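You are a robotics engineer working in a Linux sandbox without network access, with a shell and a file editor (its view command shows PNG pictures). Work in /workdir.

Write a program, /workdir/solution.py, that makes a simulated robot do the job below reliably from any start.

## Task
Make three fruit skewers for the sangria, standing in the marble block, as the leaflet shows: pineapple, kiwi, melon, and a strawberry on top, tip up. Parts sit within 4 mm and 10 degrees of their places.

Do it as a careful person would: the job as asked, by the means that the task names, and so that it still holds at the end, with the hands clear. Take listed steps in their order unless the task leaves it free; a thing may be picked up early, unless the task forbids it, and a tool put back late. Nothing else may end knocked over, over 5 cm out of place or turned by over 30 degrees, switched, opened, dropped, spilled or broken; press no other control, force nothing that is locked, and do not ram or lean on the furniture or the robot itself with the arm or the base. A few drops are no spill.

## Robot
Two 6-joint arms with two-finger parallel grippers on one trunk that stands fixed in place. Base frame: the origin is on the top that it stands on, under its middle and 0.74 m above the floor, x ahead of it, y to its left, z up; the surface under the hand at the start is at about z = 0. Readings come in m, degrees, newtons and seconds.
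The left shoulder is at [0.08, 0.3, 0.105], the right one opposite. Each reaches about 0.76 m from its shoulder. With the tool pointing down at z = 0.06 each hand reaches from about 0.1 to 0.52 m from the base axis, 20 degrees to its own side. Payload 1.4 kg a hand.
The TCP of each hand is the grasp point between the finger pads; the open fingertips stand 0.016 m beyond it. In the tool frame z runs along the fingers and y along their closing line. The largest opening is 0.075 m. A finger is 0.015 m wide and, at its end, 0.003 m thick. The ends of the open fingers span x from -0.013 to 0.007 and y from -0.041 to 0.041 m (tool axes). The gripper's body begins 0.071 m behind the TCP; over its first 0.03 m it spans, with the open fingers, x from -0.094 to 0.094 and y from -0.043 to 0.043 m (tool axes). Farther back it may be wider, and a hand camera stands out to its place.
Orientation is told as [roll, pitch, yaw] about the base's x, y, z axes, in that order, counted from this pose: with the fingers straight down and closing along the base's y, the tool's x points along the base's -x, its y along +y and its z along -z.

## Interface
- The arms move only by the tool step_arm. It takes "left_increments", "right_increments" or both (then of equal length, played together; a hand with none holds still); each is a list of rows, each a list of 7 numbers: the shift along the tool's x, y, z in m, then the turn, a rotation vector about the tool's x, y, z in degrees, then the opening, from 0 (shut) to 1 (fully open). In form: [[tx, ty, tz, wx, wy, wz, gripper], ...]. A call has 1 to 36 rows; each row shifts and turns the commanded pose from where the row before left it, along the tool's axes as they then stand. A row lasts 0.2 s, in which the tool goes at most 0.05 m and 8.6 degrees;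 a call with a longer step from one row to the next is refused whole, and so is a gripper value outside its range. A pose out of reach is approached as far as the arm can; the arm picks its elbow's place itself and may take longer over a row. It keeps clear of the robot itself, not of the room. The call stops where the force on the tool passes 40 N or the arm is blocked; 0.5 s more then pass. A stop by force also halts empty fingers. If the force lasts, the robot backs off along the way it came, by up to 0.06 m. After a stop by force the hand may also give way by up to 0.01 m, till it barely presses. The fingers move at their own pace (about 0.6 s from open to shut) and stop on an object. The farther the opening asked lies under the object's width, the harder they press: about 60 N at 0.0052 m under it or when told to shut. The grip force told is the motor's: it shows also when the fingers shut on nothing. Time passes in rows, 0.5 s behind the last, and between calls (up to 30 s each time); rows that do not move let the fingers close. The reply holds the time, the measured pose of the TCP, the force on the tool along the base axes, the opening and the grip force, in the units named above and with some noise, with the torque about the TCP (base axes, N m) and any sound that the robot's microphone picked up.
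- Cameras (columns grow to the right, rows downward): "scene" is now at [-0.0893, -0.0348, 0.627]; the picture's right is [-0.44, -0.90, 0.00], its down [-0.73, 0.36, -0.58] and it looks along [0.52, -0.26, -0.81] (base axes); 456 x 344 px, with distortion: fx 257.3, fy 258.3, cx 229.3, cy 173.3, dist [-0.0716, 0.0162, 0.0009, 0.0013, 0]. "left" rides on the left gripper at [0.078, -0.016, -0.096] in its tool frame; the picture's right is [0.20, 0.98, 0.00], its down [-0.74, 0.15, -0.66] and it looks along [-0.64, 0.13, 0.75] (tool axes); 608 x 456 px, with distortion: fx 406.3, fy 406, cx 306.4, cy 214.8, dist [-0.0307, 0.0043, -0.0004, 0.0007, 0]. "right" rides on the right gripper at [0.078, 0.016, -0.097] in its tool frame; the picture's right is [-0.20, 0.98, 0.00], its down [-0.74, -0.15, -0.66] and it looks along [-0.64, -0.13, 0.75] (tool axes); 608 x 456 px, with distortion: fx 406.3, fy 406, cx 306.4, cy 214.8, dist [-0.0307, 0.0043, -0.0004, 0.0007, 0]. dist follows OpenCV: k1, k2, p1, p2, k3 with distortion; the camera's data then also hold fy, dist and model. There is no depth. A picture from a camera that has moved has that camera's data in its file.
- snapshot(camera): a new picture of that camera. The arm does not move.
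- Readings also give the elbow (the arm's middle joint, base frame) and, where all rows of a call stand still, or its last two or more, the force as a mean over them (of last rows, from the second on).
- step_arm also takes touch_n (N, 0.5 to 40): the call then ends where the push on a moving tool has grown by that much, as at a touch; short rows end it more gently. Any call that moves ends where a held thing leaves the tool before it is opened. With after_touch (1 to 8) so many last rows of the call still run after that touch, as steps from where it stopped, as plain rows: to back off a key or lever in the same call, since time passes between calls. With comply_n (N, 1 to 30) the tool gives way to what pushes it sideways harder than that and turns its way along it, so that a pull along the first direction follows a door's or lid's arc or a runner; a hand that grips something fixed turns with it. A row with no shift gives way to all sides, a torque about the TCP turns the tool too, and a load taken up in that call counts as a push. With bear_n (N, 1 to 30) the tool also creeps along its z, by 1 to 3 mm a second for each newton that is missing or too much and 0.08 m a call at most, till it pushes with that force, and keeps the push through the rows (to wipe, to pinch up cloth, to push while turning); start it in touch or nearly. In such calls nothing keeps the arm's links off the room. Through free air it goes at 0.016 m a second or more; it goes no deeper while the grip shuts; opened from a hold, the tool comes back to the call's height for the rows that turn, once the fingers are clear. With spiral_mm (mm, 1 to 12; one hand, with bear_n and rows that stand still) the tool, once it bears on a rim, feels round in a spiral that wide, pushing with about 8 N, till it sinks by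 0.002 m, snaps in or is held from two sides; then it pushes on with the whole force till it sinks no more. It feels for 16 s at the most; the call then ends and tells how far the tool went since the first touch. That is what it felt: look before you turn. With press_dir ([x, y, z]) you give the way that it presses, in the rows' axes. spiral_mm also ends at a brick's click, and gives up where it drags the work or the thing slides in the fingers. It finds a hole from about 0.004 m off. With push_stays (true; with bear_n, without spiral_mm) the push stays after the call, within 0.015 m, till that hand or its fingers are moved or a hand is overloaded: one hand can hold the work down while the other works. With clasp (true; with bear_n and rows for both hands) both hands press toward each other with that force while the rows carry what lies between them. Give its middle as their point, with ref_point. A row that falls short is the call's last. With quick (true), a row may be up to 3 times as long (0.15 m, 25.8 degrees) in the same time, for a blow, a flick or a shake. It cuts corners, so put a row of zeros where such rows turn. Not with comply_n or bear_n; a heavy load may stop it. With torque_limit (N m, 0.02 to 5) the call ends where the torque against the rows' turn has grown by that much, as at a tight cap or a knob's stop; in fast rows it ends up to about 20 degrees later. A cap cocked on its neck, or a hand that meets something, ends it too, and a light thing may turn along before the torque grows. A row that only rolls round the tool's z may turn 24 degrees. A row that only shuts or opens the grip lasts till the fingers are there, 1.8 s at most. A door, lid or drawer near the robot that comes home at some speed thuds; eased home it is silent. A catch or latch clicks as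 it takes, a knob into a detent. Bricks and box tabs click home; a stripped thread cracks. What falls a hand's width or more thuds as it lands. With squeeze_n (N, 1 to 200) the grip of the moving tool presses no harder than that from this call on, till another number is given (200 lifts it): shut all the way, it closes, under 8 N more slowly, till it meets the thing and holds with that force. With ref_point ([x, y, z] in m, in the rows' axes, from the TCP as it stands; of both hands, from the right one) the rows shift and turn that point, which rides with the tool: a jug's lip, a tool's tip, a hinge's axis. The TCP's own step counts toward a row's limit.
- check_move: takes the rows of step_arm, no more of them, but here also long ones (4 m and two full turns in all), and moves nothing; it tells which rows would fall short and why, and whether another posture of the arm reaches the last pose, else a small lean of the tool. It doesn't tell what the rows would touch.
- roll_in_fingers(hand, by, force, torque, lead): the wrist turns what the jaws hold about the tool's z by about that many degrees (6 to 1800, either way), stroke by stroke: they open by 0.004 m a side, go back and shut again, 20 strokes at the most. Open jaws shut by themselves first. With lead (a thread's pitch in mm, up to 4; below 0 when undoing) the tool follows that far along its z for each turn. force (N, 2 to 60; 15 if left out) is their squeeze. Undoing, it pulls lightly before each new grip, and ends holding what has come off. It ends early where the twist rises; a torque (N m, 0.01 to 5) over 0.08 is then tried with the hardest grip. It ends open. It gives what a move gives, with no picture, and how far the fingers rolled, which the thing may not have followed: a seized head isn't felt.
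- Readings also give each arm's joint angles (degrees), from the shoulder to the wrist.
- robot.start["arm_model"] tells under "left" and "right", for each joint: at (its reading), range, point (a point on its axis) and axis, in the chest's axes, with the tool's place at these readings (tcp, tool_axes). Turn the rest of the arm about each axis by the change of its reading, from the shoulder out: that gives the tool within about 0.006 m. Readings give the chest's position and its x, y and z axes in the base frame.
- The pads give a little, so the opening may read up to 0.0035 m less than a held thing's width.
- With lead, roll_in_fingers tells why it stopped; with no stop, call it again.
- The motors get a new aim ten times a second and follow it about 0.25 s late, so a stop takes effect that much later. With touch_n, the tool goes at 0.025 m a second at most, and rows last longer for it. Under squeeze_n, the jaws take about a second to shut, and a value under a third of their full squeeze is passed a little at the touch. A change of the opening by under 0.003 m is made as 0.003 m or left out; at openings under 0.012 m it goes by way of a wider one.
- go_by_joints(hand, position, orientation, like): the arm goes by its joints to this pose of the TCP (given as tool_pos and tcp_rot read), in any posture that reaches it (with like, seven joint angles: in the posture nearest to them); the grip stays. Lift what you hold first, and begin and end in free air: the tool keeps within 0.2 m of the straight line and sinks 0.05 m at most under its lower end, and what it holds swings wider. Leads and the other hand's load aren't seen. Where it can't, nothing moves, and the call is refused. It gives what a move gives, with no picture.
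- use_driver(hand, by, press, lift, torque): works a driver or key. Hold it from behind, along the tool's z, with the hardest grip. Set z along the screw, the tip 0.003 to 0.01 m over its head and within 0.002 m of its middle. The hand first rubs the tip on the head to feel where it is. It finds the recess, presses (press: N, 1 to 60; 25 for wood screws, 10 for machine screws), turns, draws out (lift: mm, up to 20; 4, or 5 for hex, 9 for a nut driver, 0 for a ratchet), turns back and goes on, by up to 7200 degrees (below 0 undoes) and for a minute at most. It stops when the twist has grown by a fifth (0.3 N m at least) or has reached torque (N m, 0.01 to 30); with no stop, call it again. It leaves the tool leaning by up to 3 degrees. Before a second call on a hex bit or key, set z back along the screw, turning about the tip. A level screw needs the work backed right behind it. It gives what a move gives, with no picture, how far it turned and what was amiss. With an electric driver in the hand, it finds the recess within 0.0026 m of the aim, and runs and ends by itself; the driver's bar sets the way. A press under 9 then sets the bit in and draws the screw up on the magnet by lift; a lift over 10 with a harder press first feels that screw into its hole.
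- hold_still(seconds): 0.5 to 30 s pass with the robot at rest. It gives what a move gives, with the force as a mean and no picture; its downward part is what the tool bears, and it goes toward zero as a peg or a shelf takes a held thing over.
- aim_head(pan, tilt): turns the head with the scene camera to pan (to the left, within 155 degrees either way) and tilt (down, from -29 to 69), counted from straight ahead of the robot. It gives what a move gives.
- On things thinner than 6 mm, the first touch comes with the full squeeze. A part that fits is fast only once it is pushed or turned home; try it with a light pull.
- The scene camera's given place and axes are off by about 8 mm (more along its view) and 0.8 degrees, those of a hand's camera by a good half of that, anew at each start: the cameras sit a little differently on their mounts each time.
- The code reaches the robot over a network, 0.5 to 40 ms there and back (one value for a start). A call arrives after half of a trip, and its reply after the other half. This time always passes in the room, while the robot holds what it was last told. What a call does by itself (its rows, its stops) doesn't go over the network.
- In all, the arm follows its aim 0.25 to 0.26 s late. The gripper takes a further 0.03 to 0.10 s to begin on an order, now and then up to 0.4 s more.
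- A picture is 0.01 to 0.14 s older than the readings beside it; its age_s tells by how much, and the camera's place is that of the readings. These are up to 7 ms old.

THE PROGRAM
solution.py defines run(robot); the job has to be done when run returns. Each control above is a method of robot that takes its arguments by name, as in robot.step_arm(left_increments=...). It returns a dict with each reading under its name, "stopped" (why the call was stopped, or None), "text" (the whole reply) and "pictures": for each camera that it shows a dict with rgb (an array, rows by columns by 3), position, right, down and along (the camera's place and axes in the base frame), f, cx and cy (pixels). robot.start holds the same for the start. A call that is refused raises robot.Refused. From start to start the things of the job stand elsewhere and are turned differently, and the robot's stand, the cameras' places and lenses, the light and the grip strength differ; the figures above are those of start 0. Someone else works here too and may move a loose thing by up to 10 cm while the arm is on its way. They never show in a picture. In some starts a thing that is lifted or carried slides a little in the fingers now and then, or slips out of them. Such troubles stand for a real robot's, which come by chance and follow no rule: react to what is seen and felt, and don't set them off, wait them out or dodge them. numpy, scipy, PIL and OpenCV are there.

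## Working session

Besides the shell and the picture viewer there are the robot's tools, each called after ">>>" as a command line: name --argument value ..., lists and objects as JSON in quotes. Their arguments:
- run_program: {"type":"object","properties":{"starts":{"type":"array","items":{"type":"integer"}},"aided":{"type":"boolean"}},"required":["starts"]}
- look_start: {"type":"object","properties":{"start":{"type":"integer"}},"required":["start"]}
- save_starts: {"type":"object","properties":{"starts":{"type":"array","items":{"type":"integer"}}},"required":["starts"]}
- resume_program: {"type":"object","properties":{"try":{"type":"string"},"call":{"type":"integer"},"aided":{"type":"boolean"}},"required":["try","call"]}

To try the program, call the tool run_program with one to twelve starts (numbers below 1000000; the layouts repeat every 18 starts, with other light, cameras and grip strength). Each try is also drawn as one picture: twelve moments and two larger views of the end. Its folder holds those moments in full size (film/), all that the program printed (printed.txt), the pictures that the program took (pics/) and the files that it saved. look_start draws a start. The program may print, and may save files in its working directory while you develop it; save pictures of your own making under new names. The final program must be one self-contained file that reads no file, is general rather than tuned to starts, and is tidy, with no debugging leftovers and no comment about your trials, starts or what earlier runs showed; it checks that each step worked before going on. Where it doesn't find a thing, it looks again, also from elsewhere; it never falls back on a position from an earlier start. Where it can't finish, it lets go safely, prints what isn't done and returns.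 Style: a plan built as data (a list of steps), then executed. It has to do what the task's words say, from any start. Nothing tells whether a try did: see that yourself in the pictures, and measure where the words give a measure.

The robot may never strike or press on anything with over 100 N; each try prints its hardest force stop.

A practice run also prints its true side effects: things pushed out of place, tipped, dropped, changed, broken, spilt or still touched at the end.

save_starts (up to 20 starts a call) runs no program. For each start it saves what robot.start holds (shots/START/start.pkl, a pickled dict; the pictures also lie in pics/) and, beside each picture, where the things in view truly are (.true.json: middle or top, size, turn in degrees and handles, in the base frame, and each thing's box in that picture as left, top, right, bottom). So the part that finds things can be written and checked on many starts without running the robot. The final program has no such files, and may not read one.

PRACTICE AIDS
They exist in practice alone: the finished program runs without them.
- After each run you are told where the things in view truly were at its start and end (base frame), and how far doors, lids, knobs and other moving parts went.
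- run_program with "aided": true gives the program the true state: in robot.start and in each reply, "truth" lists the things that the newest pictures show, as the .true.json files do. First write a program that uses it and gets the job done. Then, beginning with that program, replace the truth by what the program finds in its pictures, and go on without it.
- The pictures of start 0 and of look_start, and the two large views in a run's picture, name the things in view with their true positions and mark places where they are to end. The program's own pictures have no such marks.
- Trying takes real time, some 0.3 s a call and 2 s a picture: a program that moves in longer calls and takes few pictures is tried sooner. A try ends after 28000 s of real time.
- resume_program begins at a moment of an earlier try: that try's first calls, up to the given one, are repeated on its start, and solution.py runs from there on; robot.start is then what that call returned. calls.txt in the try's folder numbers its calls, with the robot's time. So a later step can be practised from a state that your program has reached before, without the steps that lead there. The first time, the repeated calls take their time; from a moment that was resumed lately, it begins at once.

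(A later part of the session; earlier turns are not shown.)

>>> run_program --starts '[97,98,99,100,101,102,103,104,105,106,107,117]'

```text
start 97: the program ran to its end; ended at 735 s after 482 calls; force stops 0; side effects: none; picture: runs/022_start97/film.png
truly, at the start (base frame, m): marble skewer block middle [0.28, -0.369, 0.016], turned 156.0 degrees; skewer middle [0.454, -0.291, 0.086], turned -94.0 degrees; pineapple chunk middle [0.25, -0.115, 0.015], turned 104.0 degrees; kiwi round middle [0.296, -0.546, 0.013], turned 88.0 degrees; melon ball middle [0.402, -0.172, 0.017], turned 70.0 degrees; hulled strawberry middle [0.306, -0.621, 0.021], turned 54.0 degrees; skewer middle [0.45, -0.344, 0.086], turned -94.0 degrees; pineapple chunk middle [0.26, -0.191, 0.015], turned 36.0 degrees; kiwi round middle [0.367, -0.537, 0.013], turned 20.0 degrees; melon ball middle [0.321, -0.106, 0.017], turned 2.0 degrees; hulled strawberry middle [0.377, -0.612, 0.021], turned -14.0 degrees; skewer middle [0.446, -0.401, 0.086], turned -105.0 degrees; pineapple chunk middle [0.224, -0.556, 0.015], turned -31.0 degrees; kiwi round middle [0.393, -0.097, 0.013], turned -49.0 degrees; melon ball middle [0.234, -0.631, 0.017], turned -65.0 degrees; hulled strawberry middle [0.331, -0.181, 0.021], turned -83.0 degrees
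truly, at the end (base frame, m): marble skewer block middle [0.28, -0.369, 0.016], turned 156.0 degrees; skewer middle [0.212, -0.339, 0.09], turned -135.0 degrees; kiwi round middle [0.28, -0.37, 0.085], turned 106.0 degrees; melon ball middle [0.348, -0.4, 0.104], turned 31.0 degrees; hulled strawberry middle [0.213, -0.338, 0.132], turned 88.0 degrees; skewer middle [0.28, -0.37, 0.09], turned -120.0 degrees; pineapple chunk middle [0.212, -0.34, 0.067], turned 66.0 degrees; kiwi round middle [0.212, -0.339, 0.085], turned 27.0 degrees; melon ball middle [0.28, -0.369, 0.104], turned -74.0 degrees; hulled strawberry middle [0.28, -0.37, 0.132], turned -6.0 degrees; kiwi round middle [0.348, -0.4, 0.085], turned -81.0 degrees; melon ball middle [0.212, -0.339, 0.104], turned -8.0 degrees; hulled strawberry middle [0.349, -0.399, 0.132], turned -142.0 degrees
[394] strawberry 1: the skewer is not where it was thought to be
[482] All three skewers are made.

start 98: the program ran to its end; ended at 678 s after 454 calls; force stops 0; side effects: none; picture: runs/022_start98/film.png
truly, at the start (base frame, m): marble skewer block middle [0.266, -0.315, 0.016], turned -47.0 degrees; skewer middle [0.444, -0.277, 0.086], turned -78.0 degrees; pineapple chunk middle [0.314, -0.057, 0.015], turned 103.0 degrees; kiwi round middle [0.269, -0.511, 0.013], turned 87.0 degrees; melon ball middle [0.465, -0.116, 0.017], turned 69.0 degrees; hulled strawberry middle [0.278, -0.586, 0.021], turned 53.0 degrees; skewer middle [0.454, -0.331, 0.086], turned -77.0 degrees; pineapple chunk middle [0.322, -0.132, 0.015], turned 35.0 degrees; kiwi round middle [0.341, -0.503, 0.013], turned 19.0 degrees; melon ball middle [0.385, -0.049, 0.017], turned 1.0 degrees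; hulled strawberry middle [0.349, -0.578, 0.021], turned -15.0 degrees; skewer middle [0.466, -0.385, 0.086], turned -78.0 degrees; pineapple chunk middle [0.198, -0.519, 0.015], turned -32.0 degrees; kiwi round middle [0.457, -0.041, 0.013], turned -50.0 degrees; melon ball middle [0.206, -0.595, 0.017], turned -66.0 degrees; hulled strawberry middle [0.394, -0.124, 0.021], turned -84.0 degrees
truly, at the end (base frame, m): marble skewer block middle [0.266, -0.315, 0.016], turned -47.0 degrees; kiwi round middle [0.267, -0.315, 0.085], turned 130.0 degrees; melon ball middle [0.215, -0.262, 0.104], turned 71.0 degrees; hulled strawberry middle [0.215, -0.261, 0.132], turned 114.0 degrees; kiwi round middle [0.318, -0.37, 0.085], turned 45.0 degrees; melon ball middle [0.317, -0.37, 0.104], turned -68.0 degrees; hulled strawberry middle [0.267, -0.315, 0.132], turned 10.0 degrees; pineapple chunk middle [0.214, -0.261, 0.067], turned 41.0 degrees; kiwi round middle [0.214, -0.262, 0.085], turned -54.0 degrees; melon ball middle [0.266, -0.316, 0.104], turned -35.0 degrees; hulled strawberry middle [0.318, -0.37, 0.132], turned -124.0 degrees
[454] All three skewers are made.

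start 99: the program ran to its end; ended at 935 s after 532 calls; force stops 0; side effects: none; picture: runs/022_start99/film.png
truly, at the start (base frame, m): marble skewer block middle [0.275, -0.04, 0.016], turned 174.0 degrees; skewer middle [0.463, 0.034, 0.086], turned -92.0 degrees; pineapple chunk middle [0.227, 0.254, 0.015], turned 127.0 degrees; kiwi round middle [0.241, -0.248, 0.013], turned 85.0 degrees; melon ball middle [0.39, 0.26, 0.017], turned 93.0 degrees; hulled strawberry middle [0.248, -0.324, 0.021], turned 51.0 degrees; skewer middle [0.46, -0.021, 0.086], turned -92.0 degrees; pineapple chunk middle [0.265, 0.188, 0.015], turned 59.0 degrees; kiwi round middle [0.313, -0.242, 0.013], turned 17.0 degrees; melon ball middle [0.29, 0.29, 0.017], turned 25.0 degrees; hulled strawberry middle [0.319, -0.318, 0.021], turned -17.0 degrees; skewer middle [0.458, -0.076, 0.086], turned -92.0 degrees; pineapple chunk middle [0.169, -0.255, 0.015], turned -34.0 degrees; kiwi round middle [0.352, 0.326, 0.013], turned -26.0 degrees; melon ball middle [0.176, -0.331, 0.017], turned -68.0 degrees; hulled strawberry middle [0.328, 0.224, 0.021], turned -60.0 degrees
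truly, at the end (base frame, m): marble skewer block middle [0.275, -0.04, 0.016], turned 174.0 degrees; skewer middle [0.2, -0.032, 0.09], turned -122.0 degrees; pineapple chunk middle [0.2, -0.033, 0.067], turned -9.0 degrees; kiwi round middle [0.2, -0.032, 0.085], turned 84.0 degrees; melon ball middle [0.275, -0.04, 0.104], turned 33.0 degrees; hulled strawberry middle [0.201, -0.032, 0.132], turned 75.0 degrees; skewer middle [0.275, -0.04, 0.09], turned -107.0 degrees; pineapple chunk middle [0.275, -0.04, 0.067], turned 82.0 degrees; kiwi round middle [0.275, -0.041, 0.085], turned 64.0 degrees; melon ball middle [0.349, -0.046, 0.104], turned -41.0 degrees; hulled strawberry middle [0.349, -0.047, 0.132], turned 49.0 degrees; skewer middle [0.349, -0.047, 0.09], turned -129.0 degrees; pineapple chunk middle [0.35, -0.048, 0.067], turned -3.0 degrees; kiwi round middle [0.35, -0.048, 0.085], turned -90.0 degrees; melon ball middle [0.201, -0.033, 0.104], turned 47.0 degrees; hulled strawberry middle [0.276, -0.041, 0.132], turned -101.0 degrees
[532] All three skewers are made.

start 100: the program ran to its end; ended at 700 s after 475 calls; force stops 0; side effects: none; picture: runs/022_start100/film.png
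truly, at the start (base frame, m): marble skewer block middle [0.248, -0.325, 0.016], turned -134.0 degrees; skewer middle [0.455, -0.281, 0.086], turned -82.0 degrees; pineapple chunk middle [0.274, -0.022, 0.015], turned 93.0 degrees; kiwi round middle [0.383, -0.54, 0.013], turned 73.0 degrees; melon ball middle [0.411, -0.109, 0.017], turned 59.0 degrees; hulled strawberry middle [0.373, -0.615, 0.021], turned 39.0 degrees; skewer middle [0.463, -0.335, 0.086], turned -82.0 degrees; pineapple chunk middle [0.268, -0.098, 0.015], turned 25.0 degrees; kiwi round middle [0.455, -0.549, 0.013], turned 5.0 degrees; melon ball middle [0.345, -0.028, 0.017], turned -9.0 degrees; hulled strawberry middle [0.445, -0.624, 0.021], turned -29.0 degrees; skewer middle [0.471, -0.39, 0.086], turned -82.0 degrees; pineapple chunk middle [0.312, -0.53, 0.015], turned -46.0 degrees; kiwi round middle [0.417, -0.033, 0.013], turned -60.0 degrees; melon ball middle [0.302, -0.606, 0.017], turned -80.0 degrees; hulled strawberry middle [0.34, -0.104, 0.021], turned -94.0 degrees
truly, at the end (base frame, m): marble skewer block middle [0.248, -0.325, 0.016], turned -134.0 degrees; kiwi round middle [0.198, -0.379, 0.085], turned 96.0 degrees; melon ball middle [0.3, -0.27, 0.104], turned 38.0 degrees; hulled strawberry middle [0.248, -0.325, 0.132], turned 77.0 degrees; kiwi round middle [0.3, -0.271, 0.085], turned 25.0 degrees; melon ball middle [0.249, -0.323, 0.104], turned -69.0 degrees; hulled strawberry middle [0.197, -0.379, 0.132], turned -23.0 degrees; kiwi round middle [0.249, -0.324, 0.085], turned -104.0 degrees; melon ball middle [0.197, -0.378, 0.104], turned -72.0 degrees; hulled strawberry middle [0.299, -0.27, 0.132], turned -122.0 degrees
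[475] All three skewers are made.

start 101: the program ran to its end; ended at 736 s after 487 calls; force stops 0; side effects: none; picture: runs/022_start101/film.png
truly, at the start (base frame, m): marble skewer block middle [0.277, -0.34, 0.016], turned 8.0 degrees; skewer middle [0.444, -0.299, 0.086], turned -80.0 degrees; pineapple chunk middle [0.181, -0.111, 0.015], turned 120.0 degrees; kiwi round middle [0.365, -0.528, 0.013], turned 82.0 degrees; melon ball middle [0.343, -0.126, 0.017], turned 86.0 degrees; hulled strawberry middle [0.367, -0.604, 0.021], turned 48.0 degrees; skewer middle [0.453, -0.353, 0.086], turned -80.0 degrees; pineapple chunk middle [0.21, -0.181, 0.015], turned 52.0 degrees; kiwi round middle [0.437, -0.526, 0.013], turned 14.0 degrees; melon ball middle [0.248, -0.083, 0.017], turned 18.0 degrees; hulled strawberry middle [0.439, -0.602, 0.021], turned -20.0 degrees; skewer middle [0.463, -0.407, 0.086], turned -80.0 degrees; pineapple chunk middle [0.293, -0.53, 0.015], turned -37.0 degrees; kiwi round middle [0.314, -0.055, 0.013], turned -33.0 degrees; melon ball middle [0.295, -0.606, 0.017], turned -71.0 degrees; hulled strawberry middle [0.277, -0.153, 0.021], turned -67.0 degrees
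truly, at the end (base frame, m): marble skewer block middle [0.277, -0.34, 0.016], turned 8.0 degrees; pineapple chunk middle [0.352, -0.329, 0.067], turned 98.0 degrees; kiwi round middle [0.277, -0.339, 0.085], turned 81.0 degrees; melon ball middle [0.204, -0.35, 0.104], turned 29.0 degrees; hulled strawberry middle [0.204, -0.352, 0.132], turned 68.0 degrees; pineapple chunk middle [0.203, -0.351, 0.067], turned 98.0 degrees; kiwi round middle [0.204, -0.35, 0.085], turned 32.0 degrees; melon ball middle [0.278, -0.338, 0.104], turned -23.0 degrees; hulled strawberry middle [0.353, -0.33, 0.132], turned 2.0 degrees; pineapple chunk middle [0.277, -0.339, 0.067], turned 11.0 degrees; kiwi round middle [0.352, -0.329, 0.085], turned -64.0 degrees; melon ball middle [0.352, -0.33, 0.104], turned -44.0 degrees; hulled strawberry middle [0.278, -0.34, 0.132], turned -104.0 degrees
[487] All three skewers are made.

start 102: the program ran to its end; ended at 740 s after 472 calls; force stops 0; side effects: none; picture: runs/022_start102/film.png
truly, at the start (base frame, m): marble skewer block middle [0.204, -0.046, 0.016], turned -33.0 degrees; skewer middle [0.367, -0.057, 0.086], turned -83.0 degrees; pineapple chunk middle [0.202, 0.202, 0.015], turned 125.0 degrees; kiwi round middle [0.337, -0.27, 0.013], turned 80.0 degrees; melon ball middle [0.365, 0.203, 0.017], turned 91.0 degrees; hulled strawberry middle [0.338, -0.346, 0.021], turned 46.0 degrees; skewer middle [0.374, -0.112, 0.086], turned -83.0 degrees; pineapple chunk middle [0.238, 0.135, 0.015], turned 57.0 degrees; kiwi round middle [0.409, -0.269, 0.013], turned 12.0 degrees; melon ball middle [0.266, 0.236, 0.017], turned 23.0 degrees; hulled strawberry middle [0.41, -0.345, 0.021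], turned -22.0 degrees; skewer middle [0.38, -0.167, 0.086], turned -83.0 degrees; pineapple chunk middle [0.265, -0.27, 0.015], turned -39.0 degrees; kiwi round middle [0.329, 0.27, 0.013], turned -28.0 degrees; melon ball middle [0.266, -0.346, 0.017], turned -73.0 degrees; hulled strawberry middle [0.302, 0.169, 0.021], turned -62.0 degrees
truly, at the end (base frame, m): marble skewer block middle [0.204, -0.046, 0.016], turned -33.0 degrees; skewer middle [0.204, -0.045, 0.09], turned -75.0 degrees; kiwi round middle [0.141, -0.004, 0.085], turned 148.0 degrees; melon ball middle [0.141, -0.004, 0.104], turned 13.0 degrees; hulled strawberry middle [0.141, -0.003, 0.132], turned 128.0 degrees; skewer middle [0.267, -0.087, 0.09], turned -135.0 degrees; pineapple chunk middle [0.204, -0.045, 0.067], turned 56.0 degrees; kiwi round middle [0.267, -0.086, 0.085], turned 56.0 degrees; melon ball middle [0.268, -0.086, 0.104], turned -46.0 degrees; hulled strawberry middle [0.203, -0.045, 0.132], turned 34.0 degrees; skewer middle [0.141, -0.004, 0.09], turned -20.0 degrees; pineapple chunk middle [0.267, -0.087, 0.067], turned 58.0 degrees; kiwi round middle [0.203, -0.046, 0.085], turned -75.0 degrees; melon ball middle [0.205, -0.045, 0.104], turned -48.0 degrees; hulled strawberry middle [0.267, -0.086, 0.132], turned -83.0 degrees
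[472] All three skewers are made.

start 103: the program ran to its end; ended at 717 s after 452 calls; force stops 0; side effects: none; picture: runs/022_start103/film.png
truly, at the start (base frame, m): marble skewer block middle [0.265, -0.296, 0.016], turned -51.0 degrees; skewer middle [0.423, -0.256, 0.086], turned -77.0 degrees; pineapple chunk middle [0.227, -0.008, 0.015], turned 85.0 degrees; kiwi round middle [0.323, -0.538, 0.013], turned 99.0 degrees; melon ball middle [0.352, -0.112, 0.017], turned 51.0 degrees; hulled strawberry middle [0.348, -0.61, 0.021], turned 65.0 degrees; skewer middle [0.435, -0.309, 0.086], turned -77.0 degrees; pineapple chunk middle [0.212, -0.082, 0.015], turned 17.0 degrees; kiwi round middle [0.391, -0.515, 0.013], turned 31.0 degrees; melon ball middle [0.298, -0.023, 0.017], turned -17.0 degrees; hulled strawberry middle [0.416, -0.586, 0.021], turned -3.0 degrees; skewer middle [0.447, -0.363, 0.086], turned -77.0 degrees; pineapple chunk middle [0.255, -0.562, 0.015], turned -20.0 degrees; kiwi round middle [0.368, -0.038, 0.013], turned -68.0 degrees; melon ball middle [0.28, -0.634, 0.017], turned -54.0 degrees; hulled strawberry middle [0.282, -0.097, 0.021], turned -102.0 degrees
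truly, at the end (base frame, m): marble skewer block middle [0.265, -0.296, 0.016], turned -51.0 degrees; kiwi round middle [0.267, -0.297, 0.085], turned 140.0 degrees; melon ball middle [0.265, -0.297, 0.104], turned 29.0 degrees; hulled strawberry middle [0.218, -0.238, 0.132], turned 132.0 degrees; pineapple chunk middle [0.218, -0.238, 0.067], turned 41.0 degrees; kiwi round middle [0.313, -0.356, 0.085], turned 42.0 degrees; melon ball middle [0.312, -0.355, 0.104], turned -78.0 degrees; hulled strawberry middle [0.267, -0.296, 0.132], turned 18.0 degrees; skewer middle [0.219, -0.238, 0.09], turned -43.0 degrees; kiwi round middle [0.219, -0.238, 0.085], turned -80.0 degrees; melon ball middle [0.218, -0.239, 0.104], turned 34.0 degrees; hulled strawberry middle [0.312, -0.356, 0.132], turned -148.0 degrees
[143] pineapple 2: the pineapple is not where it was thought to be
[452] All three skewers are made.

start 104: the program ran to its end; ended at 828 s after 490 calls; force stops 0; side effects: none; picture: runs/022_start104/film.png
truly, at the start (base frame, m): marble skewer block middle [0.299, 0.183, 0.016], turned 178.0 degrees; skewer middle [0.487, 0.174, 0.086], turned -96.0 degrees; kiwi round middle [0.37, -0.12, 0.013], turned 89.0 degrees; melon ball middle [0.366, 0.37, 0.017], turned 86.0 degrees; hulled strawberry middle [0.381, -0.196, 0.021], turned 55.0 degrees; skewer middle [0.482, 0.12, 0.086], turned -96.0 degrees; pineapple chunk middle [0.233, 0.314, 0.015], turned 52.0 degrees; kiwi round middle [0.441, -0.11, 0.013], turned 21.0 degrees; hulled strawberry middle [0.452, -0.185, 0.021], turned -13.0 degrees; skewer middle [0.476, 0.065, 0.086], turned -96.0 degrees; pineapple chunk middle [0.298, -0.131, 0.015], turned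 -30.0 degrees; kiwi round middle [0.336, 0.44, 0.013], turned -33.0 degrees; melon ball middle [0.31, -0.206, 0.017], turned -64.0 degrees; hulled strawberry middle [0.299, 0.342, 0.021], turned -67.0 degrees; fruit plate middle [0.284, 0.377, 0.006], turned -67.0 degrees; fruit plate middle [0.375, -0.158, 0.006], turned -81.0 degrees
truly, at the end (base frame, m): marble skewer block middle [0.299, 0.183, 0.016], turned 178.0 degrees; skewer middle [0.374, 0.18, 0.09], turned -109.0 degrees; pineapple chunk middle [0.225, 0.186, 0.067], turned -4.0 degrees; kiwi round middle [0.3, 0.183, 0.085], turned 97.0 degrees; melon ball middle [0.373, 0.181, 0.104], turned 51.0 degrees; hulled strawberry middle [0.3, 0.183, 0.132], turned 66.0 degrees; skewer middle [0.299, 0.183, 0.09], turned -88.0 degrees; pineapple chunk middle [0.298, 0.183, 0.067], turned -5.0 degrees; kiwi round middle [0.225, 0.186, 0.085], turned 31.0 degrees; melon ball middle [0.226, 0.187, 0.104], turned -92.0 degrees; hulled strawberry middle [0.226, 0.187, 0.132], turned 55.0 degrees; skewer middle [0.225, 0.186, 0.09], turned -133.0 degrees; pineapple chunk middle [0.374, 0.18, 0.067], turned -2.0 degrees; kiwi round middle [0.374, 0.181, 0.085], turned -72.0 degrees; melon ball middle [0.298, 0.183, 0.104], turned -17.0 degrees; hulled strawberry middle [0.374, 0.179, 0.132], turned -128.0 degrees
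[393] strawberry 1: the skewer is not where it was thought to be
[450] strawberry 3: the strawberry is not where it was thought to be
[490] All three skewers are made.

start 105: the program ran to its end; ended at 720 s after 451 calls; force stops 0; side effects: none; picture: runs/022_start105/film.png
truly, at the start (base frame, m): marble skewer block middle [0.237, -0.244, 0.016], turned 154.0 degrees; skewer middle [0.454, -0.102, 0.086], turned -105.0 degrees; pineapple chunk middle [0.167, -0.009, 0.015], turned 97.0 degrees; kiwi round middle [0.275, -0.493, 0.013], turned 65.0 degrees; melon ball middle [0.31, -0.086, 0.017], turned 63.0 degrees; hulled strawberry middle [0.255, -0.567, 0.021], turned 31.0 degrees; skewer middle [0.44, -0.155, 0.086], turned -105.0 degrees; pineapple chunk middle [0.166, -0.085, 0.015], turned 29.0 degrees; melon ball middle [0.239, -0.01, 0.017], turned -5.0 degrees; hulled strawberry middle [0.324, -0.585, 0.021], turned -37.0 degrees; skewer middle [0.426, -0.208, 0.086], turned -105.0 degrees; pineapple chunk middle [0.205, -0.475, 0.015], turned -54.0 degrees; kiwi round middle [0.311, -0.01, 0.013], turned -56.0 degrees; melon ball middle [0.185, -0.548, 0.017], turned -88.0 degrees; hulled strawberry middle [0.238, -0.086, 0.021], turned -90.0 degrees; pale cork middle [0.427, 0.31, 0.016], turned -2.0 degrees
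truly, at the end (base frame, m): marble skewer block middle [0.237, -0.244, 0.016], turned 154.0 degrees; kiwi round middle [0.238, -0.244, 0.085], turned 111.0 degrees; melon ball middle [0.238, -0.245, 0.104], turned 60.0 degrees; hulled strawberry middle [0.17, -0.21, 0.132], turned 131.0 degrees; kiwi round middle [0.171, -0.211, 0.085], turned 87.0 degrees; melon ball middle [0.306, -0.278, 0.104], turned -57.0 degrees; hulled strawberry middle [0.306, -0.276, 0.132], turned 10.0 degrees; kiwi round middle [0.305, -0.277, 0.085], turned -87.0 degrees; hulled strawberry middle [0.238, -0.244, 0.132], turned -100.0 degrees
[408] strawberry 3: the strawberry is not where it was thought to be
[451] All three skewers are made.

start 106: the program ran to its end; ended at 703 s after 448 calls; force stops 0; side effects: none; picture: runs/022_start106/film.png
truly, at the start (base frame, m): marble skewer block middle [0.239, -0.235, 0.016], turned -179.0 degrees; skewer middle [0.441, -0.22, 0.086], turned -88.0 degrees; pineapple chunk middle [0.231, -0.01, 0.015], turned 99.0 degrees; kiwi round middle [0.263, -0.42, 0.013], turned 60.0 degrees; melon ball middle [0.378, -0.082, 0.017], turned 65.0 degrees; hulled strawberry middle [0.236, -0.492, 0.021], turned 26.0 degrees; skewer middle [0.445, -0.287, 0.086], turned -89.0 degrees; pineapple chunk middle [0.234, -0.086, 0.015], turned 31.0 degrees; kiwi round middle [0.33, -0.445, 0.013], turned -8.0 degrees; melon ball middle [0.303, -0.008, 0.017], turned -3.0 degrees; hulled strawberry middle [0.304, -0.516, 0.021], turned -42.0 degrees; skewer middle [0.444, -0.33, 0.086], turned -88.0 degrees; pineapple chunk middle [0.195, -0.395, 0.015], turned -59.0 degrees; kiwi round middle [0.375, -0.006, 0.013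], turned -54.0 degrees; hulled strawberry middle [0.306, -0.084, 0.021], turned -88.0 degrees; pale cork middle [0.427, 0.26, 0.016], turned -2.0 degrees
truly, at the end (base frame, m): marble skewer block middle [0.239, -0.235, 0.016], turned -179.0 degrees; pineapple chunk middle [0.314, -0.233, 0.067], turned 93.0 degrees; kiwi round middle [0.314, -0.233, 0.085], turned 95.0 degrees; melon ball middle [0.314, -0.233, 0.104], turned 44.0 degrees; hulled strawberry middle [0.239, -0.234, 0.132], turned 83.0 degrees; kiwi round middle [0.239, -0.234, 0.085], turned 39.0 degrees; melon ball middle [0.164, -0.236, 0.104], turned -43.0 degrees; hulled strawberry middle [0.164, -0.238, 0.132], turned 19.0 degrees; pineapple chunk middle [0.238, -0.235, 0.067], turned -90.0 degrees; kiwi round middle [0.164, -0.237, 0.085], turned -30.0 degrees; melon ball middle [0.238, -0.233, 0.104], turned -68.0 degrees; hulled strawberry middle [0.314, -0.233, 0.132], turned -105.0 degrees
[448] All three skewers are made.

start 107: the program ran to its end; ended at 712 s after 457 calls; force stops 0; side effects: none; picture: runs/022_start107/film.png
truly, at the start (base frame, m): marble skewer block middle [0.234, -0.405, 0.016], turned 179.0 degrees; skewer middle [0.443, -0.303, 0.086], turned -83.0 degrees; pineapple chunk middle [0.331, -0.066, 0.015], turned 93.0 degrees; kiwi round middle [0.36, -0.527, 0.013], turned 81.0 degrees; melon ball middle [0.469, -0.152, 0.017], turned 59.0 degrees; hulled strawberry middle [0.361, -0.603, 0.021], turned 47.0 degrees; skewer middle [0.447, -0.345, 0.086], turned -83.0 degrees; pineapple chunk middle [0.326, -0.142, 0.015], turned 25.0 degrees; kiwi round middle [0.432, -0.526, 0.013], turned 13.0 degrees; melon ball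 middle [0.403, -0.071, 0.017], turned -9.0 degrees; hulled strawberry middle [0.433, -0.602, 0.021], turned -21.0 degrees; skewer middle [0.454, -0.4, 0.086], turned -83.0 degrees; pineapple chunk middle [0.288, -0.528, 0.015], turned -38.0 degrees; kiwi round middle [0.475, -0.077, 0.013], turned -60.0 degrees; melon ball middle [0.289, -0.604, 0.017], turned -72.0 degrees; hulled strawberry middle [0.398, -0.147, 0.021], turned -94.0 degrees
truly, at the end (base frame, m): marble skewer block middle [0.234, -0.405, 0.016], turned 179.0 degrees; skewer middle [0.159, -0.404, 0.09], turned -148.0 degrees; pineapple chunk middle [0.308, -0.408, 0.067], turned 89.0 degrees; kiwi round middle [0.159, -0.404, 0.085], turned 37.0 degrees; melon ball middle [0.159, -0.404, 0.104], turned 7.0 degrees; hulled strawberry middle [0.235, -0.404, 0.132], turned 55.0 degrees; skewer middle [0.234, -0.405, 0.09], turned 155.0 degrees; pineapple chunk middle [0.159, -0.405, 0.067], turned -2.0 degrees; kiwi round middle [0.308, -0.408, 0.085], turned -4.0 degrees; melon ball middle [0.309, -0.407, 0.104], turned -99.0 degrees; hulled strawberry middle [0.16, -0.403, 0.132], turned -37.0 degrees; skewer middle [0.309, -0.407, 0.09], turned -116.0 degrees; pineapple chunk middle [0.234, -0.406, 0.067], turned 92.0 degrees; kiwi round middle [0.234, -0.405, 0.085], turned -94.0 degrees; melon ball middle [0.234, -0.405, 0.104], turned -65.0 degrees; hulled strawberry middle [0.31, -0.408, 0.132], turned -138.0 degrees
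[280] melon 1: the melon is not where it was thought to be
[457] All three skewers are made.

start 117: the program ran to its end; ended at 855 s after 527 calls; force stops 0; side effects: none; picture: runs/022_start117/film.png
truly, at the start (base frame, m): marble skewer block middle [0.275, -0.04, 0.016], turned 174.0 degrees; skewer middle [0.463, 0.034, 0.086], turned -92.0 degrees; pineapple chunk middle [0.227, 0.254, 0.015], turned 127.0 degrees; kiwi round middle [0.241, -0.248, 0.013], turned 85.0 degrees; melon ball middle [0.39, 0.26, 0.017], turned 93.0 degrees; hulled strawberry middle [0.248, -0.324, 0.021], turned 51.0 degrees; skewer middle [0.46, -0.021, 0.086], turned -92.0 degrees; pineapple chunk middle [0.265, 0.188, 0.015], turned 59.0 degrees; kiwi round middle [0.313, -0.242, 0.013], turned 17.0 degrees; melon ball middle [0.29, 0.29, 0.017], turned 25.0 degrees; hulled strawberry middle [0.319, -0.318, 0.021], turned -17.0 degrees; skewer middle [0.458, -0.076, 0.086], turned -92.0 degrees; pineapple chunk middle [0.169, -0.255, 0.015], turned -34.0 degrees; kiwi round middle [0.352, 0.326, 0.013], turned -26.0 degrees; melon ball middle [0.176, -0.331, 0.017], turned -68.0 degrees; hulled strawberry middle [0.328, 0.224, 0.021], turned -60.0 degrees
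truly, at the end (base frame, m): marble skewer block middle [0.275, -0.04, 0.016], turned 174.0 degrees; skewer middle [0.201, -0.033, 0.09], turned -89.0 degrees; pineapple chunk middle [0.202, -0.032, 0.067], turned -9.0 degrees; kiwi round middle [0.2, -0.032, 0.085], turned 84.0 degrees; melon ball middle [0.275, -0.039, 0.104], turned 33.0 degrees; hulled strawberry middle [0.201, -0.032, 0.132], turned 168.0 degrees; skewer middle [0.274, -0.04, 0.09], turned -107.0 degrees; pineapple chunk middle [0.35, -0.049, 0.067], turned -4.0 degrees; kiwi round middle [0.275, -0.039, 0.085], turned 79.0 degrees; melon ball middle [0.35, -0.047, 0.104], turned -37.0 degrees; hulled strawberry middle [0.351, -0.048, 0.132], turned 47.0 degrees; skewer middle [0.35, -0.048, 0.09], turned -128.0 degrees; pineapple chunk middle [0.274, -0.041, 0.067], turned 82.0 degrees; kiwi round middle [0.35, -0.047, 0.085], turned -90.0 degrees; melon ball middle [0.202, -0.032, 0.104], turned 82.0 degrees; hulled strawberry middle [0.275, -0.039, 0.132], turned -102.0 degrees
[162] pineapple 2: the right arm was stopped: out of reach
[527] All three skewers are made.
```

```bash
cd /workdir && ls && ls runs | tail -30 && wc -l dev/src/*.py && cat dev/build.sh && cat dev/tail.py
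```

```text
__pycache__
dev
pics
runs
shots
solution.py
start0
v
020_start72
020_start74
020_start75
020_start78
020_start81
020_start89
021_start62
021_start72
021_start74
021_start75
021_start81
021_start90
021_start91
021_start92
021_start93
021_start94
021_start95
021_start96
022_start100
022_start101
022_start102
022_start103
022_start104
022_start105
022_start106
022_start107
022_start117
022_start97
022_start98
022_start99
  116 dev/src/00_head.py
   76 dev/src/10_belief.py
  122 dev/src/20_shapes.py
  203 dev/src/30_vision.py
   52 dev/src/35_topview.py
  334 dev/src/40_arm.py
   91 dev/src/50_space.py
  324 dev/src/60_scene.py
  367 dev/src/70_job.py
 1685 total
cd /workdir; cat dev/src/*.py dev/tail.py "$@" > solution.py; python3 -m py_compile solution.py


import pickle,time,traceback,builtins
LOG=[]; OUT=open('log.txt','w'); np.set_printoptions(linewidth=200,suppress=True,precision=1)
def say(*a): builtins.print('%d'%(len(LOG)-1),*a,file=OUT,flush=True)
def print(*a): say('PRINT',*a); builtins.print('[%d]'%(len(LOG)-1),*a)
class Rec:
    def __init__(self, robot):
        self.r = robot; self.start = robot.start; self.Refused = robot.Refused
        LOG.append(('start', {}, robot.start))
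    def __getattr__(self, n):
        f = getattr(self.r, n)
        def g(**k):
            o = f(**k); s=dict(o); s['pictures']={c:{a:b for a,b in d.items() if a!='rgb'} for c,d in o['pictures'].items()}; LOG.append((n, k, s))
            if o['stopped']: say('STOPPED',o['stopped'])
            return o
        return g
LINE=[]; STATES={}; JOB=[]
def _trace(self,thing,fit,surprise,doubt): LINE.append('%s%s %.2f/%d%s c%d'%(thing.shape.name[:2],'' if not doubt.any() else '?',fit.share,fit.edges,'' if thing.shape.name not in PAINTS else ' p%.1f'%fit.paint,surprise))
Scene.trace=_trace
_measure=Scene.measure
def measure(self,picture,thing,*a,**k):
    r=_measure(self,picture,thing,*a,**k); LINE.append({True:'|',False:'X|',None:thing.shape.name[:2]+' hid|'}[r]); return r
Scene.measure=measure
def state(self,eye):
    return dict(eye=eye.pose,things=[(t.shape.name,t.pose,t.shape.solids[0].points[0,0] if 0 else 0) for t in self.besides(None) if t.shape.name!='arm'],openings=[a.opening for a in self.arms])
_look=Scene.look
def look(self,arm,*w):
    LINE.clear(); r=_look(self,arm,*w); say('  look',arm.side[0],' '.join(LINE),'' if not arm.load else 'H%s %.0f'%((carry(arm.load.value,grasp_of(arm.load.shape).height*UP)-grasp_of(arm.load.shape).pad)/MM,np.degrees(np.arctan2(arm.load.value[0,2],-arm.load.value[2,2])))); LINE.clear(); STATES[len(LOG)-1]=state(self,arm.eye); return r
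Scene.look=look
_disc=Scene.discover
def discover(self,p):
    n=len(self.loose); _disc(self,p); say('  discover',' '.join(LINE),[(t.shape.name[:2],(t.pose[:2,3]/MM).round().tolist()) for t in self.loose[n:]]); LINE.clear(); STATES[len(LOG)-1]=state(self,p.eye)
Scene.discover=discover
def logged(cls,name,after):
    f=getattr(cls,name)
    def g(self,*a,**k):
        n=len(LOG); r=f(self,*a,**k); s=after(self,len(LOG)-n,r,*a)
        if s: say(name,s)
        return r
    setattr(cls,name,g)
logged(Job,'choose',lambda s,n,r,sh,h:'NONE' if not r else '%s hole %d %s at %s tilt %.0f t=%ds'%(sh.name,h,r[0].side,(r[1].pose[:3,3]/MM).round(),r[2]/DEG,time.time()-T0))
logged(Job,'set_down',lambda s,n,r,*a:'done')
logged(Arm,'settle',lambda s,n,r,g,p,*a:'%d calls, left %s'%(n,(carry(g,p)-carry(s.pose,p))/MM))
logged(Arm,'shut',lambda s,n,r,*a:'%s'%[(round(o[s.side+'_opening']/MM,1),o[s.side+'_grasp_force']) for c,k,o in LOG[-n:]])
logged(Scene,'survey',lambda s,n,r:'%s %s'%(s.block.pose[:2,3]/MM,s.holder.pose[:2,3]/MM))
_follow=Arm.follow
def follow(self,legs,*a):
    _follow(self,legs,*a); goal=legs[-1][-1]; say('  move %s %d legs to'%(self.side[0],len(legs)),np.degrees(goal).round(),(self.pose[:3,3]/MM).round(),'off',gap(self.pose,self.tool(goal))[:3]/MM,'F',LOG[-1][2][self.side+'_ft_force'])
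Arm.follow=follow
_init=Scene.__init__
def init(self,robot): _init(self,robot); JOB.append(self)
Scene.__init__=init
_run=run; T0=time.time()
def run(robot):
    try: _run(Rec(robot))
    except Exception: s=traceback.format_exc(); say(s); builtins.print(s[-500:])
    finally:
        say('cpu',time.process_time(),'real',time.time()-T0); pickle.dump(LOG,open('log.pkl','wb')); pickle.dump(STATES,open('states.pkl','wb'))
```

```bash
cd /workdir && cat dev/src/00_head.py dev/src/10_belief.py dev/src/20_shapes.py
```

```text
"""Three fruit skewers, standing in the marble block.

The arms are soft and their readings are a few degrees off, so everything rests on the cameras:
  Belief   one Kalman filter over the arms' errors, the cameras' mounts and the poses of all things
  Picture  finds the outline of a known shape and hands what it measured to the belief
  Arm      kinematics, and moves that allow for the joints' friction
  Space    clearances and collision-free routes
  Job      the plan (a list of steps) and the skills that carry each step out and check it
Lengths are in metres and angles in radians, unless MM or DEG says otherwise.
"""
from collections import namedtuple
from functools import lru_cache
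from itertools import cycle, product

import cv2
import numpy as np
from scipy.optimize import linear_sum_assignment
from scipy.spatial import ConvexHull
from scipy.spatial.distance import cdist
from scipy.spatial.transform import Rotation

MM, DEG = 1e-3, np.pi / 180
UP = np.array([0.0, 0.0, 1.0])
norm = np.linalg.norm


class Trouble(Exception):
    """A step did not work; it may be tried again from the state that is left."""


class NoWay(Trouble):
    """An arm cannot get to a pose."""


class Blocked(Trouble):
    """A step cannot be begun."""


class Unseen(Trouble):
    """A thing is not where it was thought to be."""

    def __init__(self, thing):
        super().__init__(f'the {thing.shape.name} is not where it was thought to be')
        self.thing = thing


# ---------------------------------------------------------------- geometry

def rigid(matrix, shift):
    """Pose(s) from rotation matrices and positions."""
    shift = np.asarray(shift, float)
    out = np.zeros(np.broadcast_shapes(matrix.shape[:-2], shift.shape[:-1]) + (4, 4))
    out[..., :3, :3], out[..., :3, 3], out[..., 3, 3] = matrix, shift, 1
    return out


def pose(shift=(0, 0, 0), turn=(0.0, 0.0, 0.0)):
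    """Pose(s) from positions and rotation vectors."""
    return rigid(Rotation.from_rotvec(turn).as_matrix(), shift)


def inverse(T):
    back = np.swapaxes(T[..., :3, :3], -1, -2)
    return rigid(back, -(back @ T[..., :3, 3:])[..., 0])


def carry(T, points):
    """Points of a frame, seen from outside it."""
    return np.asarray(points, float) @ np.swapaxes(T[..., :3, :3], -1, -2) + (
        T[..., None, :3, 3] if T.ndim > 2 else T[:3, 3])


def rotation_vector(R):
    axis = (R - np.swapaxes(R, -1, -2))[..., (2, 0, 1), (1, 2, 0)] + 1e-14
    sine = norm(axis, axis=-1, keepdims=True)
    return axis / sine * np.arctan2(sine, np.trace(R, axis1=-2, axis2=-1)[..., None] - 1)


def change(A, B):
    """Shift and rotation vector that lead from A to B, in A's axes."""
    step = inverse(A) @ B
    return np.concatenate([step[..., :3, 3], rotation_vector(step[..., :3, :3])], -1)


def adjoint(T):
    """Turns a small (shift, turn) in T's axes into one in the outer axes."""
    R = T[:3, :3]
    return np.block([[R, np.cross(T[:3, 3], R.T).T], [np.zeros((3, 3)), R]])


def square_up(columns):
    left, _, right = np.linalg.svd(np.array(columns, float).T)
    return left @ right


def pointing(yaw, tilt):
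    """Tool axes with the fingers leaning from straight down toward the heading yaw."""
    angles = np.stack(np.broadcast_arrays(yaw, -np.asarray(tilt)), -1)
    return Rotation.from_euler('ZY', angles).as_matrix() @ np.diag([-1.0, 1.0, -1.0])


def heading(vector):
    return np.arctan2(vector[..., 1], vector[..., 0])


def wrap(angle, period=2 * np.pi):
    return (angle + period / 2) % period - period / 2


def lean(T):
    return np.arccos(np.clip(T[2, 2], -1, 1))


def spread(x, y, z, roll, pitch, yaw):
    """Covariance of a pose, from standard deviations in mm and degrees."""
    return np.diag([x * MM, y * MM, z * MM, roll * DEG, pitch * DEG, yaw * DEG]) ** 2


# ---------------------------------------------------------------- belief

class Belief:
    """Joint covariance of all members; each member keeps its own mean and owns six numbers."""

    def __init__(self):
        self.members, self.cov = [], np.zeros((0, 0))

    def admit(self, member):
        self.members.append(member)
        self.cov = np.pad(self.cov, (0, 6))
        return slice(len(self.cov) - 6, len(self.cov))

    def update(self, jacobian, information, error):
        """Take in that jacobian @ state was measured as error, with the given information matrix."""
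        across = self.cov @ jacobian.T
        gain = across @ np.linalg.solve(np.eye(len(error)) + information @ jacobian @ across, information)
        self.cov -= gain @ across.T
        self.cov = (self.cov + self.cov.T) / 2
        step = gain @ error
        for member in self.members:
            member.correct(step[member.slot])


class Unknown:
    """Six uncertain numbers; doubt is their covariance as long as nothing has been learnt about them."""

    def __init__(self, belief, value, doubt):
        self.belief, self.slot, self.value, self.doubt = belief, belief.admit(self), value, doubt
        self.forget(doubt)

    def forget(self, cov):
        """Keep the mean, but be no surer of it than cov."""
        self.belief.cov[self.slot] = self.belief.cov[:, self.slot] = 0
        self.loosen(cov)

    def loosen(self, cov):
        self.belief.cov[self.slot, self.slot] += cov

    def correct(self, step):
        self.value = self.value + step


class Frame(Unknown):
    """An uncertain pose (value) that rides on a parent, or stands in the room."""

    def __init__(self, belief, value, doubt, parent=None):
        super().__init__(belief, value, doubt)
        self.parent = parent

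    def correct(self, step):
        if step.any():
            self.value = self.value @ pose(step[:3], step[3:])

    @property
    def pose(self):
        return self.parent.pose @ self.value if self.parent else self.value

    def twists(self):
        """How the pose moves in the room for each number of the belief."""
        out = self.parent.twists() if self.parent else np.zeros((6, len(self.belief.cov)))
        out[:, self.slot] += adjoint(self.pose)
        return out

    def seen_from(self, other):
        """Jacobian of the pose relative to another frame, in this frame's axes."""
        return adjoint(inverse(self.pose)) @ (self.twists() - other.twists())

    def rides_on(self, other):
        return self.parent is other or isinstance(self.parent, Frame) and self.parent.rides_on(other)

    def put(self, value, doubt, parent=None):
        self.value, self.doubt, self.parent = value, doubt, parent
        self.forget(doubt)


# ---------------------------------------------------------------- shapes

class Solid:
    """A convex body."""

    def __init__(self, points):
        self.points = np.asarray(points, float)
        self.planes = np.unique(ConvexHull(self.points).equations.round(5), axis=0)
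        self.centre = (self.points.min(0) + self.points.max(0)) / 2
        self.radius = norm(self.points - self.centre, axis=1).max()

    def distance(self, points):
        """Lower bound of the points' distance from the body, negative inside."""
        return (points @ self.planes[:, :3].T + self.planes[:, 3]).max(-1)

    def hides(self, eye, points, margin):
        """Which points lie behind or inside the body, grown by margin."""
        near = self.planes[:, :3] @ eye + self.planes[:, 3] - margin
        slope = (points - eye) @ self.planes[:, :3].T
        crossing = -near / np.where(slope == 0, 1e-12, slope)
        enter = np.where(slope < 0, crossing, 0).max(1)
        return enter < np.where(slope >= 0, crossing, 1).min(1).clip(max=1)


def lathe(profile, at=(0, 0), flat=0, sides=48):
    """Points of rings (height, radius in mm) round a vertical axis; flat makes them rounded squares."""
    angle = (np.arange(sides) + 0.5) * 2 * np.pi / sides
    ring = np.stack([np.cos(angle), np.sin(angle)], 1)
    return np.vstack([np.c_[at + radius * ring + flat * np.sign(ring), np.full(sides, height)]
                      for height, radius in profile]) * MM


def box(xs, ys, zs):
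    return np.array(list(product(xs, ys, zs)), float) * MM


# solids hide what lies behind them; drawn are convex point clouds whose outlines show in pictures;
# balls (x, y, z, radius) stand for the shape when routes are planned.
Shape = namedtuple('Shape', 'name solids drawn balls height width round')


def fruit_shape(name, profile, flat=0):
    height, width = profile[-1][0], 2 * (flat + max(radius for _, radius in profile))
    bores = [lathe([(level, BORE / 2)]) for level in (0, height)]
    balls = [[*point, 9 * MM] for point in lathe([(height / 2, width / 2 - 7)], sides=8)]
    balls += [[0, 0, (height - 9) * MM, 10 * MM]]
    return Shape(name, [Solid(lathe(profile, flat=flat, sides=12))], [lathe(profile, flat=flat)] + bores,
                 np.array(balls), height * MM, width * MM, not flat)


def stand_shape(name, length, width, height, holes, bore):
    xs, ys = (-length / 2, length / 2), (-width / 2, width / 2)
    drawn = [box(np.linspace(*xs, 23), np.linspace(*ys, 8), [height])] + [lathe([(height, bore / 2)], at=(x, 0)) for x in holes]
    grid = box(np.linspace(10 - length / 2, length / 2 - 10, 11),
               np.linspace(10 - width / 2, width / 2 - 10, round(width / 19)), [height - 14])
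    return Shape(name, [Solid(box(xs, ys, (0, height)))], drawn, np.c_[grid, np.full(len(grid), 16 * MM)],
                 height * MM, width * MM, False)


def skewer_shape():
    parts = [[(0, 5.2), (3, 6.8), (46, 6.8)], [(45.1, 10.9), (48.1, 10.9)], [(48, 1.93), (152, 1.93), (160, 0.8)]]
    balls = [[0, 0, z, 2.5] for z in range(53, 159, 7)] + [[0, 0, 44, 11.5], [0, 0, 28, 8], [0, 0, 10, 8]]
    drawn = [lathe(part) for part in parts] + [lathe(parts[1][1:])]
    return Shape('skewer', [Solid(lathe(part, sides=12)) for part in parts], drawn,
                 np.array(balls) * MM, 160 * MM, 3.6 * MM, True)


@lru_cache(maxsize=256)
def hand_shape(opening):
    """Fingers (opening in mm) and palm, in the tool's axes; the fingertips are drawn."""
    levels = [(15.1, -6.2, 0, 2.9), (-10.4, -27.8, 0.6, 7.2), (-55, -68, 3.7, 26), (-71, -94, 4, 29)]
    tips, solids = [], [box((-94, 12), (-50, 50), (-71, -101)), box((-6, 10), (-66, 66), (-64, -71))]
    for side in (1, -1):
        cuts = [box((back, 6), side * (opening / 2 + np.array(faces)), [z]) for z, back, *faces in levels]
        solids += [np.vstack(cuts[:2]), np.vstack(cuts[1:])]
        tips.append(np.vstack([*cuts[:2], (cuts[1] + cuts[2]).mean(0) / 2]))
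    return Shape('hand', [Solid(points) for points in solids], tips, None, 0.05, 0, False)


BORE = 7.2
HOLES, SLOTS = (-75, 0, 75), (-55, 0, 55)
BLOCK = stand_shape('block', 220.3, 76.2, 32, HOLES, 14.8)
HOLDER = stand_shape('holder', 169.3, 55.4, 26.1, SLOTS, 17.1)
SKEWER = skewer_shape()
PINEAPPLE = fruit_shape('pineapple', [(0, 4.7), (0.8, 5.5), (18.1, 5.5), (18.9, 4.7)], flat=8.95)
KIWI = fruit_shape('kiwi', [(0, 19.1), (0.65, 19.7), (15.35, 19.7), (16, 19.1)])
MELON = fruit_shape('melon', [(0, 9.3), (5, 13.1), (11.4, 14.4), (17.8, 13.1), (22.8, 9.3)])
STRAWBERRY = fruit_shape('strawberry', [(0, 11), (4, 14.9), (10, 16.3), (16, 15.2), (22, 13.4), (28, 10.3), (32.2, 6.5)])
FRUITS = (PINEAPPLE, KIWI, MELON, STRAWBERRY)
PARTS = (SKEWER, *FRUITS)
PLATE_FLOOR, SLOT_FLOOR, HOLE_FLOOR, COLLAR = 5 * MM, 6 * MM, 10 * MM, 48 * MM


class Thing(Frame):
    """A frame with a shape; its origin is the middle of its underside."""

    def __init__(self, belief, shape, value, doubt, parent=None):
        super().__init__(belief, value, doubt, parent)
        self.shape = shape

    def point(self, height):
        return carry(self.pose, height * UP)

    @property
    def squeezed(self):
        return isinstance(self.parent, Arm) and self.shape in FRUITS

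    @property
    def looks(self):
        """The shape as it appears: fruit gives in a grip."""
        if not self.squeezed:
            return self.shape
        way, given = self.value[1, :3], max(1 - (self.parent.opening + 0.8 * MM) / self.shape.width, 0)
        press = np.eye(3) - given * np.outer(way, way)
        return self.shape._replace(solids=[Solid(solid.points @ press) for solid in self.shape.solids],
                                   drawn=[cloud @ press for cloud in self.shape.drawn])

    @property
    def balls(self):
        return np.c_[carry(self.pose, self.shape.balls[:, :3]), self.shape.balls[:, 3]]
```

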